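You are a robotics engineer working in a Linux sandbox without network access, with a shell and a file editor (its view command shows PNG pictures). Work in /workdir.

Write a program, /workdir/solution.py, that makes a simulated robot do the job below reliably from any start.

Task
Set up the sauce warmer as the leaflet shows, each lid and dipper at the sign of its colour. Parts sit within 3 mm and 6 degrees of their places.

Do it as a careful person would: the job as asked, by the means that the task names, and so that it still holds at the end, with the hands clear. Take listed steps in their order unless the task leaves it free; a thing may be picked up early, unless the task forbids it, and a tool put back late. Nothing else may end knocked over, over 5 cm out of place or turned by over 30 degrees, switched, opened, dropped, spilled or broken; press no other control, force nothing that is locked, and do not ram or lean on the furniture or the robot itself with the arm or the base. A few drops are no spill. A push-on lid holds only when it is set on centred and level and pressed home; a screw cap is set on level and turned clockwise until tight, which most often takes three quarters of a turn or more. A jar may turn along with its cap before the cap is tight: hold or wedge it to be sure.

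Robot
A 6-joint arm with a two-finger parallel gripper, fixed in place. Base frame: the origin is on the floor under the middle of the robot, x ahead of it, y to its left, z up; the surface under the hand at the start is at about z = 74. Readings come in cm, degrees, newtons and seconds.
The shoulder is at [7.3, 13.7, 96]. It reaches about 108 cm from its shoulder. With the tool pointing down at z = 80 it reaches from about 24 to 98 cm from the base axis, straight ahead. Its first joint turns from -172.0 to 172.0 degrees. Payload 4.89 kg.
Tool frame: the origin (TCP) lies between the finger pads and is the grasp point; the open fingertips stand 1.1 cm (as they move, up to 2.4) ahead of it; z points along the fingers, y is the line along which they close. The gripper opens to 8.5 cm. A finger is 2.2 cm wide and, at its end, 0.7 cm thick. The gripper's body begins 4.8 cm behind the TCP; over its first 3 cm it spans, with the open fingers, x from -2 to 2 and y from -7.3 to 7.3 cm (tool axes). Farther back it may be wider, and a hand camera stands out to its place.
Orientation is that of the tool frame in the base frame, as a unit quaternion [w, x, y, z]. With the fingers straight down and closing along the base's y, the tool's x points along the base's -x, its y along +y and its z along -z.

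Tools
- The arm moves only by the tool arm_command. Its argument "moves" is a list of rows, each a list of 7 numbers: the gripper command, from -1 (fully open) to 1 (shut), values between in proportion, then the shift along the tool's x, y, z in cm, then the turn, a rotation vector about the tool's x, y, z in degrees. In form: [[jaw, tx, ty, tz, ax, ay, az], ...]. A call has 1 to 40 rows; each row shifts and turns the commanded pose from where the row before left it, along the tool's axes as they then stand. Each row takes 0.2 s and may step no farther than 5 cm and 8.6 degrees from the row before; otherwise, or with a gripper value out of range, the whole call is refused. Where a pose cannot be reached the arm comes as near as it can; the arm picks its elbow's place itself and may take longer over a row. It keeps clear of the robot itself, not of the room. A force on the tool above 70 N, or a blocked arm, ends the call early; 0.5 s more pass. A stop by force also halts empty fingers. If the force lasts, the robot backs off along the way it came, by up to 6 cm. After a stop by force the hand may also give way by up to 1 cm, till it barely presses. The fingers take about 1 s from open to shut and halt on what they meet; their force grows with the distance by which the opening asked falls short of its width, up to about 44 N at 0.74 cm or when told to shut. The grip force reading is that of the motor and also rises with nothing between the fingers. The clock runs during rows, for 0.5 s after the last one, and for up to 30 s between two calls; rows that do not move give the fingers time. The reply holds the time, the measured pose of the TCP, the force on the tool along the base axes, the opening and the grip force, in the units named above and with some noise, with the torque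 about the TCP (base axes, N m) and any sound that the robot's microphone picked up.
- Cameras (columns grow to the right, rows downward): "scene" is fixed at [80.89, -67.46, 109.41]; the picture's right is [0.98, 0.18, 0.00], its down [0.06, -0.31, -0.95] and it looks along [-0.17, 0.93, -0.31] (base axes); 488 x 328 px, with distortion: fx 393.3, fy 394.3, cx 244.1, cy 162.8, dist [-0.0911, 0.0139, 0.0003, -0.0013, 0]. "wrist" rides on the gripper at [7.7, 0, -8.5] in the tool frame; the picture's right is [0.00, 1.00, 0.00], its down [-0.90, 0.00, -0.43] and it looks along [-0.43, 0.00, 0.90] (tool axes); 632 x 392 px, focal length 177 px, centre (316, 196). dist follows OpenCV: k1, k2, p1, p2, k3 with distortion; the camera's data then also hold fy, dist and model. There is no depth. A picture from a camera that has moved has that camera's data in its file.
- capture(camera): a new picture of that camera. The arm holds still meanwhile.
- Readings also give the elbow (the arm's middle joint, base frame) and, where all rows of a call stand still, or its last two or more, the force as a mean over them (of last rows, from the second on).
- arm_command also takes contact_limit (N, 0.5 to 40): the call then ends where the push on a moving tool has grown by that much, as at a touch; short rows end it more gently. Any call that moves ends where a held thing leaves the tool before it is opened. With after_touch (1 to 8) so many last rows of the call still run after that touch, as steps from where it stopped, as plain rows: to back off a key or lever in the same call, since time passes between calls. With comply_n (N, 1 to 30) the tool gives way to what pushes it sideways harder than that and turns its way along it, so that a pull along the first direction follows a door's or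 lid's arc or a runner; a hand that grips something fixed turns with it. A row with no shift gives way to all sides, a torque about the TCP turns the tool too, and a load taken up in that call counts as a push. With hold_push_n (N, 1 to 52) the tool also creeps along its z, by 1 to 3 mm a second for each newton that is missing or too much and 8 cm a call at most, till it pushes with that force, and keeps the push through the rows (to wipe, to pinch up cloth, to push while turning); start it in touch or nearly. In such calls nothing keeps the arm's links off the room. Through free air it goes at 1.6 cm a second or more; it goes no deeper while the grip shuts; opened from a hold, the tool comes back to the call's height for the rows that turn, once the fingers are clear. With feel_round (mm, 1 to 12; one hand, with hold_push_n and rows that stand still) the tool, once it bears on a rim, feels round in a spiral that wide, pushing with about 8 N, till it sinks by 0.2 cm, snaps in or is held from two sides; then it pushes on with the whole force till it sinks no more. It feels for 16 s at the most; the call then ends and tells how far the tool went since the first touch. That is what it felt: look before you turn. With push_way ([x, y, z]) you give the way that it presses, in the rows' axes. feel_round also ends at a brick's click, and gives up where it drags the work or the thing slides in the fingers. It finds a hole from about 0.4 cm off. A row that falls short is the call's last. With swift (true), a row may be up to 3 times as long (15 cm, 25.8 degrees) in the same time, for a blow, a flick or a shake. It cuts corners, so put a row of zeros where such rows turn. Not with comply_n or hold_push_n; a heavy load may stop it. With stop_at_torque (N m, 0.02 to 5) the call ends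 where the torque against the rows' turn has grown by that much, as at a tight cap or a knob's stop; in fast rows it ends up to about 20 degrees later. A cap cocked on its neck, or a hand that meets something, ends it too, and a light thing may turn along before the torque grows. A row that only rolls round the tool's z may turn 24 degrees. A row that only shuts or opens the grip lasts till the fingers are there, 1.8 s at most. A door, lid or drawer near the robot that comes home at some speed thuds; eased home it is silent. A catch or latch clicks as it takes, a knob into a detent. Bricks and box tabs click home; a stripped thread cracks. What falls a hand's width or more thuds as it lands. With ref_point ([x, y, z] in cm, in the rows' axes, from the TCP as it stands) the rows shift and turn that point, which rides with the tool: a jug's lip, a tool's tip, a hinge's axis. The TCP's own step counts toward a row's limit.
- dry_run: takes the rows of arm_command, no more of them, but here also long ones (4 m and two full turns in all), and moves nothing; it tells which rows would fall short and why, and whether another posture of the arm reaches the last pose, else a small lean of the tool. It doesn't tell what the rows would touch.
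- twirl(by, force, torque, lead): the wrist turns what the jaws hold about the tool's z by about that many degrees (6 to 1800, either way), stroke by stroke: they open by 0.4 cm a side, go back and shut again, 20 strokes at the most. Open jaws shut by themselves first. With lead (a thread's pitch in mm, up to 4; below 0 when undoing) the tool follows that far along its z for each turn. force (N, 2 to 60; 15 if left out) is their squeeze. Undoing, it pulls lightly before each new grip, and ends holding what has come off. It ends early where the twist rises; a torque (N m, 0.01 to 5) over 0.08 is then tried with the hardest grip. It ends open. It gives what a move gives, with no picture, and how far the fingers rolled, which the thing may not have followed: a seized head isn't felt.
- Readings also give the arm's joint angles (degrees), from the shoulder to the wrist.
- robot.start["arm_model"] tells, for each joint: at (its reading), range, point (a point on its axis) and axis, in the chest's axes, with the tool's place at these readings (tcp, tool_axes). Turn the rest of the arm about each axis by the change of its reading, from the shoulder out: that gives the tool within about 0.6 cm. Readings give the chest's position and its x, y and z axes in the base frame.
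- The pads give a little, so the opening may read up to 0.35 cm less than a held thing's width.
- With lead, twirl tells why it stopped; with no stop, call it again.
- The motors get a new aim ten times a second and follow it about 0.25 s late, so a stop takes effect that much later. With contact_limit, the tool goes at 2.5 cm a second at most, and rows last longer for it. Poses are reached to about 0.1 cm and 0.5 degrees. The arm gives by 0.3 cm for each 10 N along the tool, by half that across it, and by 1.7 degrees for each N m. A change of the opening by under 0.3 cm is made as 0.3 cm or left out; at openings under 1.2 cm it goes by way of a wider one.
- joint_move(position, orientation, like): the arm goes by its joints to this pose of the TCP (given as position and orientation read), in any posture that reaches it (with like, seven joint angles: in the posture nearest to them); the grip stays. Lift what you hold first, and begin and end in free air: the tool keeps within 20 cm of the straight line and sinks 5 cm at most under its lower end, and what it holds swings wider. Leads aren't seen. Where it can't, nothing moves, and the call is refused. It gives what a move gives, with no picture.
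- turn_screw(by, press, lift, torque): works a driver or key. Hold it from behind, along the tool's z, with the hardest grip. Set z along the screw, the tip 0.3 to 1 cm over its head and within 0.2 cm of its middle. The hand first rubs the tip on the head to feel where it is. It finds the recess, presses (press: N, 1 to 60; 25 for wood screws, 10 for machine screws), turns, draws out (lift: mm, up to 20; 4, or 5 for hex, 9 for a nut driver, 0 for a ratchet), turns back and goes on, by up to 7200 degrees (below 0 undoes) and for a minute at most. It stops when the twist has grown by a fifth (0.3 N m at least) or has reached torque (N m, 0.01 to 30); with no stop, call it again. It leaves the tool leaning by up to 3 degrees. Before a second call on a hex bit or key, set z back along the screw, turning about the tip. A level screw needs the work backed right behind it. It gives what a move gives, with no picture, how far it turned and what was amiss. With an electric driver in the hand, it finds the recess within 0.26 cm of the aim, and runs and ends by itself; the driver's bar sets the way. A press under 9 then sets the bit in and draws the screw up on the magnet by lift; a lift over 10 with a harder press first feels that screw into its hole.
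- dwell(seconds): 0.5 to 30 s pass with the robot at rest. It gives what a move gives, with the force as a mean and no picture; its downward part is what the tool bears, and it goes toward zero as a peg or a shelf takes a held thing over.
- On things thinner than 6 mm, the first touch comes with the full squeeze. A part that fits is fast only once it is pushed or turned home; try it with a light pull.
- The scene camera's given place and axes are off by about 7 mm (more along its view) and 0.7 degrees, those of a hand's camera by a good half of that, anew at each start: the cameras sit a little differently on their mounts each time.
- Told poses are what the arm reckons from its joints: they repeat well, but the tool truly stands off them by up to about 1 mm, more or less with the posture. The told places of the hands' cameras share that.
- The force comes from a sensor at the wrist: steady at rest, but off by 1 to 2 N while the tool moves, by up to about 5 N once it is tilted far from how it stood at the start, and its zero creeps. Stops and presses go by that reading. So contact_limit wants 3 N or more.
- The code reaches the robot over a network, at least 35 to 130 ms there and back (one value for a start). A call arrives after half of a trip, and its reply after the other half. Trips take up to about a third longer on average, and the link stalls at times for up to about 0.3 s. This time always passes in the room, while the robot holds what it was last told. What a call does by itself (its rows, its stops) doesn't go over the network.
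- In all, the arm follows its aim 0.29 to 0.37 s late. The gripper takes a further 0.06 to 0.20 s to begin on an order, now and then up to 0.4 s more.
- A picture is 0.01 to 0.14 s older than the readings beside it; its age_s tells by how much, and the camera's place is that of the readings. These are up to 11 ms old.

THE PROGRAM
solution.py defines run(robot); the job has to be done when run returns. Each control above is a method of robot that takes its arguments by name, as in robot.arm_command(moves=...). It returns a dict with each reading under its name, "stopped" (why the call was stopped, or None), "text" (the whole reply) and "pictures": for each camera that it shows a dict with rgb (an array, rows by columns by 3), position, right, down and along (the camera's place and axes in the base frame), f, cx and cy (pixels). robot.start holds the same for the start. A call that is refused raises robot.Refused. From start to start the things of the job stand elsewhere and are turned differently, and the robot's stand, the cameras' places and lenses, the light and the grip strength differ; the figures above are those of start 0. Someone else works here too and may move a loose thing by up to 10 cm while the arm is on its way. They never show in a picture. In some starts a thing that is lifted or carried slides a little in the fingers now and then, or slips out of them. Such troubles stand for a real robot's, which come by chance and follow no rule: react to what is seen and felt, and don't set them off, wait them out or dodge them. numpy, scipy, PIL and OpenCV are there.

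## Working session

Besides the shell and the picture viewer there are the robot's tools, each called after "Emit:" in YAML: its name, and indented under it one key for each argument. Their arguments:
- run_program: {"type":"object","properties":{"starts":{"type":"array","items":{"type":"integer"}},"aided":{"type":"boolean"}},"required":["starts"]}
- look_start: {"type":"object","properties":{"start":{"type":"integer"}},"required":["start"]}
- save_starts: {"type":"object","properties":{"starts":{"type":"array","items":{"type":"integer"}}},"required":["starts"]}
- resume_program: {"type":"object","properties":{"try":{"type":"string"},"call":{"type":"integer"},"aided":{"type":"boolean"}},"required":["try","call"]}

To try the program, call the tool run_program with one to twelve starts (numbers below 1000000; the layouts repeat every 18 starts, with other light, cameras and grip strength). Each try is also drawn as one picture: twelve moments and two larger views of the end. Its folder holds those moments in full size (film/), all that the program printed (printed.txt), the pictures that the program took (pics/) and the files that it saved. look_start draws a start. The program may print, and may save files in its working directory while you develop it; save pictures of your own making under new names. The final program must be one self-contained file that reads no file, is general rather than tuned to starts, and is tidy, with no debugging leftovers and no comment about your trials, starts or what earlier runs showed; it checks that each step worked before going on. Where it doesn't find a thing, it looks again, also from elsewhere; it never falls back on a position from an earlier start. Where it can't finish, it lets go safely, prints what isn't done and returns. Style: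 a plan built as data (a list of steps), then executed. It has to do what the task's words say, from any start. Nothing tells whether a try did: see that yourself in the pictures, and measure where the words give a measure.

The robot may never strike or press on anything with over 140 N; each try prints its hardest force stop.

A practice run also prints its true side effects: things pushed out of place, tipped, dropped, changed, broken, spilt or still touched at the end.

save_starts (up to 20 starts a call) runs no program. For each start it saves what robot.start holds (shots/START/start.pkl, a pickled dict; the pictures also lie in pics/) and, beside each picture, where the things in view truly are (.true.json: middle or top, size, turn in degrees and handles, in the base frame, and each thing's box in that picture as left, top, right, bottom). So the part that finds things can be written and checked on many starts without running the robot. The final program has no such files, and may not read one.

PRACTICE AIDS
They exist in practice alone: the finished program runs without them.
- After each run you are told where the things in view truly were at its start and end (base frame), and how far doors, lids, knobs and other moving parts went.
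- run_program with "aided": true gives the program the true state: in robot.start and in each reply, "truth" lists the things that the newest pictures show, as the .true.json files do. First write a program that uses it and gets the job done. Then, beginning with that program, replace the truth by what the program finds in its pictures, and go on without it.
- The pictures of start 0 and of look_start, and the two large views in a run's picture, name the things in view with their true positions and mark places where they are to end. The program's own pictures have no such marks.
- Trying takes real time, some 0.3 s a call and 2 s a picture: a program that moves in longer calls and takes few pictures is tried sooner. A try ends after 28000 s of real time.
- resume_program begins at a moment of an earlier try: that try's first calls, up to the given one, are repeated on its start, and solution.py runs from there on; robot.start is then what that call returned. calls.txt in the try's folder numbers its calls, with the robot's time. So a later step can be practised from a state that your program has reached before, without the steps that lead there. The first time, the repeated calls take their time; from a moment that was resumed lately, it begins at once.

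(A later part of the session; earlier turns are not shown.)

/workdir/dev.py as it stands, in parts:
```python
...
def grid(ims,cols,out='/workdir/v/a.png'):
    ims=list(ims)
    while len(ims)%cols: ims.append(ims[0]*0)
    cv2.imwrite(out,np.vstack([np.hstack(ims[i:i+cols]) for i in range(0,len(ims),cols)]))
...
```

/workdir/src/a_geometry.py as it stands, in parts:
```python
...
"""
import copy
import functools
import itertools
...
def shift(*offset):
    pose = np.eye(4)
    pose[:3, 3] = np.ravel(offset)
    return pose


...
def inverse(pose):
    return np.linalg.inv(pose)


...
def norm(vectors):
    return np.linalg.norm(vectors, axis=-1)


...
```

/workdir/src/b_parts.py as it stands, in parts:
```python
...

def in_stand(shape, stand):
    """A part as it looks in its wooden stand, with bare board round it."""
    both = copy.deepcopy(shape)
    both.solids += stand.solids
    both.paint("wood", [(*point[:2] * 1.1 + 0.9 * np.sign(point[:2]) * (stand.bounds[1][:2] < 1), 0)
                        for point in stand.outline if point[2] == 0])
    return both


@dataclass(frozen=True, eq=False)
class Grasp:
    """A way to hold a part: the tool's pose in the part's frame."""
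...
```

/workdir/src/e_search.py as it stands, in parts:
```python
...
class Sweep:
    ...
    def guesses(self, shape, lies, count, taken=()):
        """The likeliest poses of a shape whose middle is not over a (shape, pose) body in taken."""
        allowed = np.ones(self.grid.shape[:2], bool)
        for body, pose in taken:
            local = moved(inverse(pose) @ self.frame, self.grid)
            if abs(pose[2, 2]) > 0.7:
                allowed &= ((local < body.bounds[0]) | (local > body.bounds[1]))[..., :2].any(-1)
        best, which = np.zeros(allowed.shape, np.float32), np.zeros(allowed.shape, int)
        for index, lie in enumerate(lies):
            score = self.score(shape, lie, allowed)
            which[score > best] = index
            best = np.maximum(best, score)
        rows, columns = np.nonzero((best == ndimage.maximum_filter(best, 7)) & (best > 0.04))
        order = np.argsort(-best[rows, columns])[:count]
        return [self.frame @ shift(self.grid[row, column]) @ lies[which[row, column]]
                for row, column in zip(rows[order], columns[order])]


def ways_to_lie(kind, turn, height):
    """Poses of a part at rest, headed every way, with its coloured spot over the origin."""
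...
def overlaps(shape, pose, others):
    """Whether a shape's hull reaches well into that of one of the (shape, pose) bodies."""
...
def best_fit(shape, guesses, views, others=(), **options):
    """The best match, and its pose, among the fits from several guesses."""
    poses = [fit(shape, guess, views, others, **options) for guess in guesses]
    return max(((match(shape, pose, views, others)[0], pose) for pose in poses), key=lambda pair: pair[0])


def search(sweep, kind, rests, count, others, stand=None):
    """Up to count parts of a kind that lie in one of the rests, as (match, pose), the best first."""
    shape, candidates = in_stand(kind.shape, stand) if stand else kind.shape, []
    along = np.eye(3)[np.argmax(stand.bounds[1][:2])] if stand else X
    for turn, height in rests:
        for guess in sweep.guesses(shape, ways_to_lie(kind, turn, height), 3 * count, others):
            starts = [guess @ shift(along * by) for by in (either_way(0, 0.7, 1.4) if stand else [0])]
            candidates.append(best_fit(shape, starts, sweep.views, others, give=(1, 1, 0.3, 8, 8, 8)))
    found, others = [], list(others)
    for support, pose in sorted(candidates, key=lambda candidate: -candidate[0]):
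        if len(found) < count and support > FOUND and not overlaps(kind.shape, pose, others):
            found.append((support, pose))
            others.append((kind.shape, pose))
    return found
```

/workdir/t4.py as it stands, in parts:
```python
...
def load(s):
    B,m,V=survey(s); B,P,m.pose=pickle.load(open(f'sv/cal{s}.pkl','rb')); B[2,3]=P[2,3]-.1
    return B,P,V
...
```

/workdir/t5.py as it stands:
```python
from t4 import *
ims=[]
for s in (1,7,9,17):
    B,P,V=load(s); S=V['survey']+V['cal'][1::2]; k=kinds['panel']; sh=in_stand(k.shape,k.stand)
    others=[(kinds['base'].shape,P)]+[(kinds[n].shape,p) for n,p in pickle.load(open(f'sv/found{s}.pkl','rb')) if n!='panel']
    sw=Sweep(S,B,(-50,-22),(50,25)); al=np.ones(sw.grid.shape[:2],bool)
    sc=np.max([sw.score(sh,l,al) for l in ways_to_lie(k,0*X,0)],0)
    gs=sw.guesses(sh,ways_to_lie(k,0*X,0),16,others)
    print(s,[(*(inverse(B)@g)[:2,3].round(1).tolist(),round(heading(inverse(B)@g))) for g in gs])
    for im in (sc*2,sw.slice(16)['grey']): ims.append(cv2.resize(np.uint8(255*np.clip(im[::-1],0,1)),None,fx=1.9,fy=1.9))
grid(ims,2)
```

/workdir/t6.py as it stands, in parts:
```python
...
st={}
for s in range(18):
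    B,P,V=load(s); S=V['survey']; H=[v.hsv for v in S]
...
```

View /workdir/v/a.png

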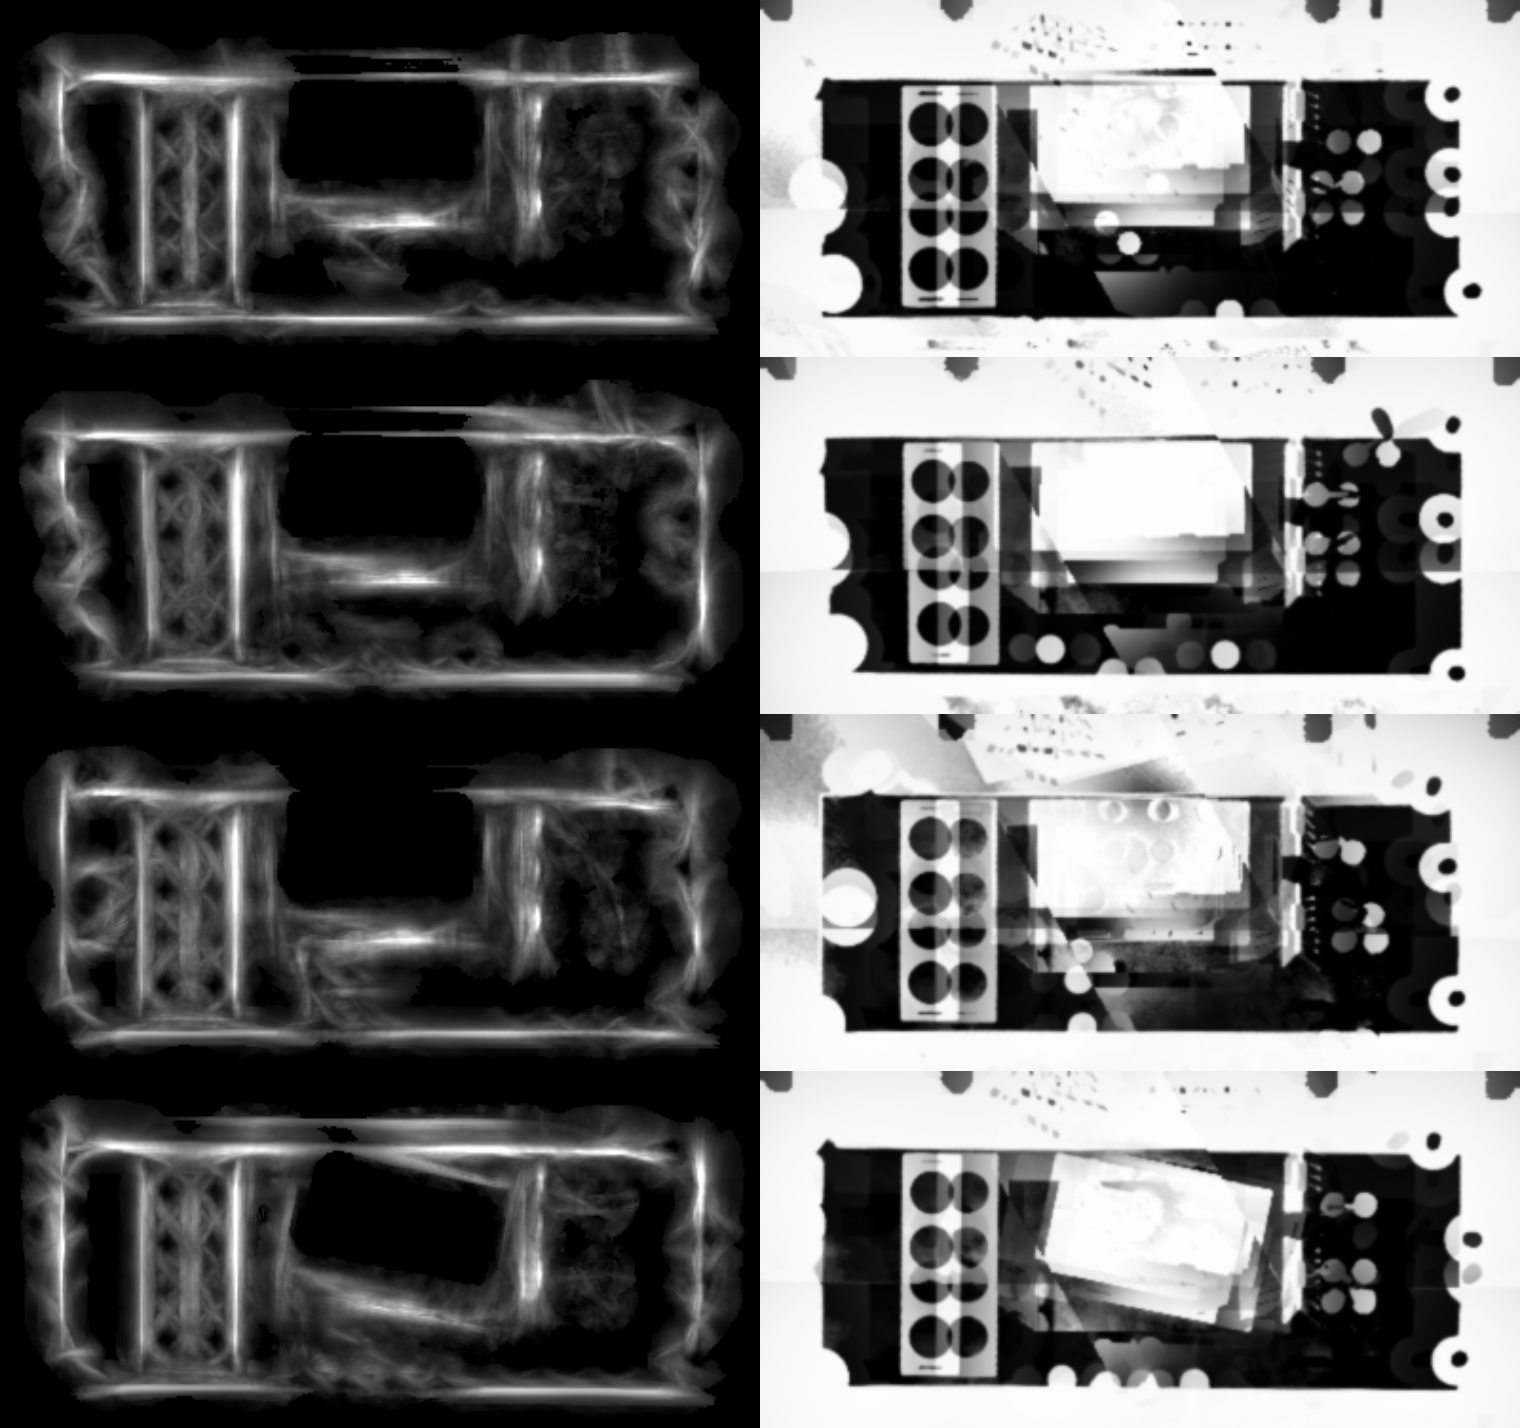

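```bash
cd /workdir; python3 - <<'E'
s=open('src/e_search.py').read()
a=s.index("        rows, columns = np.nonzero((best =="); b=s.index("        return [self.frame @ shift(self.grid")
s=s[:a]+'''        rows, columns = np.nonzero((best == ndimage.maximum_filter(best, 7)) & (best > 0.04))
        around = cv2.dilate(best, np.uint8(abs(np.hypot(*np.mgrid[-5:6, -5:6]) - 4.5) < 0.6))
        order = np.argsort((0.85 * around - best)[rows, columns])[:count]       # peaks before ridges
'''+s[b:]
open('src/e_search.py','w').write(s)
s=open('t5.py').read()
s=s.replace("    print(s,","    g2=sw.guesses(k.shape,ways_to_lie(k,0*X,0),60,others); print([[i for i,g in enumerate(G) if min(norm((inverse(B)@g)[:2,3]-q) for q in ((20.8,-2),(20.7,10.8)))<.5] for G in (gs,g2)]); continue\n    print(s,").replace("(1,7,9,17)","range(18)").replace("grid(ims,2)","").replace("; sh=in","\n    if not glob.glob(f'sv/found{s}.pkl'): continue\n    sh=in")
open('t5.py','w').write(s)
E
python3 t5.py
```

```text
[[0, 1], [0, 1]]
[[0, 6], [0, 1]]
[[0, 8], [0, 1]]
[[0, 1], [0, 1]]
[[1, 10], [0, 1]]
[[0, 5], [0, 1]]
[[0, 3], [0, 1]]
[[0, 3], [0, 1]]
```

```bash
cd /workdir; python3 - <<'E'
s=open('src/b_parts.py').read()
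a=s.index('def in_stand'); b=s.index('@dataclass(frozen=True, eq=False)\nclass Grasp')
s=s[:a]+s[b:]
open('src/b_parts.py','w').write(s)
s=open('src/a_geometry.py').read()
s=s.replace("import copy\n","")
open('src/a_geometry.py','w').write(s)
s=open('src/e_search.py').read()
a=s.index('def search('); b=s.index('    found, others = [], list(others)')
s=s[:a]+'''def search(sweep, kind, rests, count, others, stand=None):
    """Up to count parts of a kind that lie in one of the rests, as (match, pose), the best first."""
    candidates = []
    for turn, height in rests:
        for guess in sweep.guesses(kind.shape, ways_to_lie(kind, turn, height), count + 2, others):
            if not overlaps(kind.shape, guess, others):
                hiding = [*others, (stand, guess)] if stand else others
                candidates.append(best_fit(kind.shape, [guess], sweep.views, hiding,
                                           give=(1, 1, 0.2, 8, 8, 8)))
'''+s[b:]
open('src/e_search.py','w').write(s)
E
(python3 t4.py 0 1 2 3 4 5 6 7 8 > v/o1 2>&1 &  python3 t4.py 9 10 11 12 13 14 15 16 17 > v/o2 2>&1; wait); cat v/o1 v/o2 | sed 's/|leaflet \([0-9]*\)<<[^>]*>>/\1/'
```

```text
0 56s  91  |plate 97 [3s] |pot 89 85 84 [5s] |candle 87 85 85 [3s] |red lid 68 [3s] |green lid 59  |yellow lid 69  |red sign 79  |green sign 65  |yellow sign 82  |red dipper 67 [4s] |green dipper 64  |yellow dipper 58 [26s] |panel 71 70 (27)
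1 54s  92  |plate 95 (23)[3s] |pot 89 85 81 (23)[5s] |candle 86 86 83 [3s] |red lid 75  |green lid 73  |yellow lid 77  |red sign 79  |green sign 68  |yellow sign 71  |red dipper 64 [4s] |green dipper 48  |yellow dipper 55 [25s] |panel 70 68 
2 33s  91  |plate 95 (24)[4s] |pot 85 83 77 (20)[7s] |candle 85 83 81 (26) |red lid 74  |green lid 66  |yellow lid 64  |red sign 78  |green sign 54  |yellow sign 77  |red dipper 56 [4s] |green dipper 61  |yellow dipper 56  |panel 67 63 (43[-34. -17.   0.])
3 41s  93  |plate 93 (22) |pot 81 77 74 [4s] |candle 89 83 78  |red lid 69  |green lid 57  |yellow lid 75  |red sign 77  |green sign 59  |yellow sign 80  |red dipper 53  |green dipper 46  |yellow dipper 65 [19s] |panel 70 62 
4 24s  94  |plate 96 (32)[3s] |pot 88 88 87 [4s] |candle 85 84 82  |red lid 75  |green lid 56  |yellow lid 74  |red sign 80  |green sign 73  |yellow sign 76  |red dipper 58  |green dipper 62  |yellow dipper 49  |panel 71 69 
5 24s  91  |plate 96  |pot 86 85 84 [4s] |candle 88 87 85  |red lid 79  |green lid 67  |yellow lid 76  |red sign 79  |green sign 62  |yellow sign 76  |red dipper 64  |green dipper 56  |yellow dipper 49  |panel 69 68 
6 23s  91  |plate 92  |pot 83 77 69 [4s] |candle 85 82 78  |red lid 66  |green lid 60  |yellow lid 73  |red sign 74  |green sign 72  |yellow sign 76  |red dipper 57  |green dipper 51  |yellow dipper 52  |panel 68 60 (32)
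7 29s  89 (31) |plate 81 (28)[4s] |pot 66 61 60 [5s] |candle 88 86 79  |red lid 64  |green lid 43  |yellow lid 62  |red sign 68  |green sign 53  |yellow sign 66  |red dipper 48 [3s] |green dipper 39  |yellow dipper 46  |panel 56 53 
8 30s  95  |plate 95  |pot 79 78 74 [5s] |candle 88 85 81  |red lid 65  |green lid 57  |yellow lid 61  |red sign 73  |green sign 62  |yellow sign 71  |red dipper 56 [4s] |green dipper 55  |yellow dipper 52  |panel 64 64 
9 57s  90  |plate 91 (21)[4s] |pot 77 75 69 [5s] |candle 89 85 82  |red lid 70 [3s] |green lid 54  |yellow lid 65  |red sign 73  |green sign 62  |yellow sign 70  |red dipper 52 [4s] |green dipper 58  |yellow dipper 57 [24s] |panel 67 61 (39)
10 35s  91  |plate 94 (23)[3s] |pot 86 83 73 [5s] |candle 89 85 85 [4s] |red lid 76 [3s] |green lid 52  |yellow lid 72  |red sign 81  |green sign 60  |yellow sign 71  |red dipper 66 [4s] |green dipper 57  |yellow dipper 52  |panel 71 66 (40)
11 26s  93  |plate 94  |pot 82 79 76 [5s] |candle 89 88 84  |red lid 75  |green lid 61  |yellow lid 68  |red sign 79  |green sign 58  |yellow sign 75  |red dipper 60  |green dipper 50  |yellow dipper 48  |panel 64 64 
12 25s  94  |plate 91 (37) |pot 83 79 74 [5s] |candle 86 86 83 (22) |red lid 71  |green lid 68  |yellow lid 71  |red sign 72  |green sign 56  |yellow sign 75  |red dipper 51 [3s] |green dipper 48  |yellow dipper 44  |panel 61 59 
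13 23s  90  |plate 94  |pot 87 82 80 [4s] |candle 90 88 88  |red lid 77  |green lid 73  |yellow lid 75  |red sign 76  |green sign 62  |yellow sign 79  |red dipper 54  |green dipper 55  |yellow dipper 55  |panel 70 70 (26)
14 24s  88  |plate 93  |pot 79 76 73 [4s] |candle 90 80 78  |red lid 72  |green lid 59  |yellow lid 72  |red sign 73  |green sign 56  |yellow sign 80  |red dipper 57 [3s] |green dipper 49  |yellow dipper 52  |panel 64 62 
15 24s  91  |plate 89 (22) |pot 72 70 68 [4s] |candle 88 85 81  |red lid 69  |green lid 58  |yellow lid 68  |red sign 69  |green sign 57  |yellow sign 73  |red dipper 53  |green dipper 47  |yellow dipper 42  |panel 58 57 (25)
16 24s  88  |plate 95 (36) |pot 83 81 79 [5s] |candle 90 86 82 (26) |red lid 67  |green lid 69  |yellow lid 67  |red sign 75  |green sign 49  |yellow sign 66  |red dipper 53  |green dipper 53  |yellow dipper 53  |panel 67 63 
17 45s  96  |plate 91 (38)[3s] |pot 74 71 67 [4s] |candle 84 83 81  |red lid 70  |green lid 53  |yellow lid 61  |red sign 76  |green sign 64  |yellow sign 71  |red dipper 53 [4s] |green dipper 50  |yellow dipper 55 [22s] |panel 67 59 
```

```bash
cd /workdir
cat src/e_search.py | sed -n '1,75p'; sed -n '/^def ways_to_lie/,$p' src/e_search.py; grep -n "^def \|^class \|^FOUND" src/d_vision.py src/e_search.py; python3 -c "
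import pickle
s=pickle.load(open('shots/0/start.pkl','rb')); print(s.keys()); print(s['arm_model']); print(s['text'][:600])"
```

```text
FOUND = 0.2


def fit(shape, pose, views, others=(), give=(1, 1, 1, 10, 10, 10), reaches=(4, 3, 2, 1.5, 1.2),
        axes=np.eye(3)):
    """The pose near the given one at which the shape's edges meet those of the pictures.

    give tells how far it may be expected to shift and turn along and about the axes.
    """
    frame = np.kron(np.eye(2), axes)
    stiffness = frame @ np.diag(1 / np.square(give, dtype=float)) @ frame.T
    total = np.zeros(6)
    for reach in reaches:
        edges = [view.edges_of(shape, pose, others) for view in views]
        for _ in range(3):
            matrix, vector = stiffness.copy(), -stiffness @ total
            for view, seen in zip(views, edges):
                if len(seen[0]):
                    rows, offsets, _ = edge_equations(view, shape, pose, seen, reach)
                    matrix += rows.T @ rows / reach
                    vector += rows.T @ offsets / reach
            step = np.linalg.solve(matrix, vector)
            total += step
            pose = nudged(pose, step[:3], step[3:], moved(pose, shape.middle))
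    return pose


def match(shape, pose, views, others=()):
    """How well the pictures bear out a shape at a pose (0 to 1), and how much of it they show."""
    met, count, agreed = 0.0, 0, {colour: [] for colour in shape.patches}
    for view in views:
        points, tangents = view.edges_of(shape, pose, others)
        if len(points):
            offset, clear, _ = view.measure(moved(pose, points), tangents @ pose[:3, :3].T, 1.5)
            met += (clear * ramp(abs(offset), 1.4, 0.6)).sum()
            count += len(points)
        for colour, patch in shape.patches.items():
            patch = moved(pose, patch)
            patch = patch[view.sees(patch, others)]
            if len(patch):
                agreed[colour] += list(sample(view.colours[colour], view.project(patch)[0][None])[0])
    coloured = min((np.mean(values) for values in agreed.values() if values), default=1.0)
    return met / (count + 10) * ramp(coloured, 0.15, 0.65), count / len(shape.points)


def calibrate(mount, shape, pose, views):
    """Finds how the camera sits on the hand from views of one shape; gives the shape's pose."""
    stiffness = np.diag(1 / np.square([3, 3, 3, 1, 1, 10] + [0.5] * 6))
    for reach in (7, 6, 5, 4, 3, 2, 1.5, 1.2, 1.2):
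        edges = [view.edges_of(shape, pose, ()) for view in views]
        for _ in range(4):
            matrix, vector = stiffness.copy(), np.zeros(12)
            for view, seen in zip(views, edges):
                rows, offsets, points = edge_equations(view, shape, pose, seen, reach)
                axes, rate = view.camera[:3, :3], rows[:, :3]
                rows = np.c_[rows, -rate @ axes, -np.radians(np.cross(points - view.eye, rate)) @ axes]
                matrix += rows.T @ rows
                vector += rows.T @ offsets
            step = np.linalg.solve(matrix, vector)
            pose = nudged(pose, step[:3], step[3:6], moved(pose, shape.middle))
            mount.pose = mount.pose @ shift(step[6:9]) @ spin(step[9:])
    return pose


class Sweep:
    """Level slices through a region, each holding the edges and colours that views see there.

    Only what truly lies in a slice falls on the same cells from all views, so sliding a shape's
    level edges over the slices finds it without a first guess.
    """

    def __init__(self, views, frame, low, high, cell=0.25):
        self.views, self.frame, self.cell = views, frame, cell
        x, y = np.meshgrid(*[np.arange(a, b, cell) for a, b in zip(low, high)])
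        self.grid, self.slices = np.dstack([x, y, 0 * x]), {}
def ways_to_lie(kind, turn, height):
    """Poses of a part at rest, headed every way, with its coloured spot over the origin."""
    shape, pose = kind.shape, spin(turn)
    spot = moved(pose, next(iter(shape.patches.values()))).mean(0)
    points = moved(pose, shape.outline if kind.grasps else shape.points)
    pose = shift(-spot[0], -spot[1], height - points[:, 2].min()) @ pose
    upright = abs(pose[2, 2]) > 0.999
    if kind.symmetry == 0:
        turns = [0] if upright else np.arange(0, 360, 30 if pose[2, 2] > 0.9 else 15)
    else:
        step = min(15, 40 / norm((points - spot)[:, :2]).max())
        turns = np.arange(0, 360 / kind.symmetry if upright else 360, max(step, 3))
    return [spin(angle * Z) @ pose for angle in turns]


def overlaps(shape, pose, others):
    """Whether a shape's hull reaches well into that of one of the (shape, pose) bodies."""
    def inside(points, body):
        return (np.minimum(points - body.bounds[0], body.bounds[1] - points) > -0.3).all()
    for body, at in others:
        relative = inverse(at) @ pose
        if (body.distance(moved(relative, shape.outline)).min() < -0.25
                or inside(moved(relative, shape.middle), body)):
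            return True
    return False


def best_fit(shape, guesses, views, others=(), **options):
    """The best match, and its pose, among the fits from several guesses."""
    poses = [fit(shape, guess, views, others, **options) for guess in guesses]
    return max(((match(shape, pose, views, others)[0], pose) for pose in poses), key=lambda pair: pair[0])


def search(sweep, kind, rests, count, others, stand=None):
    """Up to count parts of a kind that lie in one of the rests, as (match, pose), the best first."""
    candidates = []
    for turn, height in rests:
        for guess in sweep.guesses(kind.shape, ways_to_lie(kind, turn, height), count + 2, others):
            if not overlaps(kind.shape, guess, others):
                hiding = [*others, (stand, guess)] if stand else others
                candidates.append(best_fit(kind.shape, [guess], sweep.views, hiding,
                                           give=(1, 1, 0.2, 8, 8, 8)))
    found, others = [], list(others)
    for support, pose in sorted(candidates, key=lambda candidate: -candidate[0]):
        if len(found) < count and support > FOUND and not overlaps(kind.shape, pose, others):
            found.append((support, pose))
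            others.append((kind.shape, pose))
    return found


src/d_vision.py:3:def ramp(values, zero, one):
src/d_vision.py:7:def sample(image, pixels):
src/d_vision.py:13:class Mount:
src/d_vision.py:20:class View:
src/d_vision.py:136:def edge_equations(view, shape, pose, edges, reach):
src/e_search.py:1:FOUND = 0.2
src/e_search.py:4:def fit(shape, pose, views, others=(), give=(1, 1, 1, 10, 10, 10), reaches=(4, 3, 2, 1.5, 1.2),
src/e_search.py:28:def match(shape, pose, views, others=()):
src/e_search.py:46:def calibrate(mount, shape, pose, views):
src/e_search.py:65:class Sweep:
src/e_search.py:146:def ways_to_lie(kind, turn, height):
src/e_search.py:161:def overlaps(shape, pose, others):
src/e_search.py:173:def best_fit(shape, guesses, views, others=(), **options):
src/e_search.py:179:def search(sweep, kind, rests, count, others, stand=None):
dict_keys(['stopped', 'text', 'clock', 'position', 'orientation', 'ft_force', 'wrist_torque', 'gripper_width', 'grip_force', 'joint angles', 'elbow', 'chest position', 'chest axes', 'pictures', 'arm_model'])
{'at': [-5.49, 0.89, 0.0, 105.44, 106.35, 90.03, -5.49], 'range': [[-170.0, 170.0], [-95.0, 112.0], [0.0, 0.0], [2.0, 164.0], [-66.0, 273.0], [-170.0, 170.0], [-175.0, 175.0]], 'point': [[6.0, 0.0, 0.0], [7.32, 13.74, 0.0], [7.32, 13.74, 0.0], [6.73, 0.63, 42.49], [44.17, -2.97, 31.47], [45.39, 9.68, 31.47], [55.34, 8.71, 21.48]], 'axis': [[0.0, 0.0, 1.0], [0.0957, 0.9954, 0.0], [0.0, 0.0, 0.0], [0.0957, 0.9954, 0.0], [-0.0957, -0.9954, 0.0], [-0.9954, 0.0957, -0.0003], [0.0003, -0.0005, -1.0]], 'slides': [False, False, False, False, False, False, False], 'tcp': [55.35, 8.71, 7.27], 'tool_axes': [[-1.0, 0.0, -0.0003], [0.0, 1.0, -0.0005], [0.0003, -0.0005, -1.0]]}
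clock: 0.0
position: [55.36, 8.71, 103.28]
orientation: [0.0, 0.0, 1.0, 0.0]
ft_force: [0.0, 0.0, 0.0]
wrist_torque: [0.0, 0.0, 0.0]
gripper_width: 8.51
grip_force: 0.1
joint angles: [-5.5, 0.9, 0.0, 105.4, 106.3, 90.0, -5.5]
elbow: [6.71, 0.61, 138.5]
chest position: [-0.01, 0.01, 96.0]
chest axes: [[1.0, 0.0, 0.0], [0.0, 1.0, 0.0], [0.0, 0.0, 1.0]]
```

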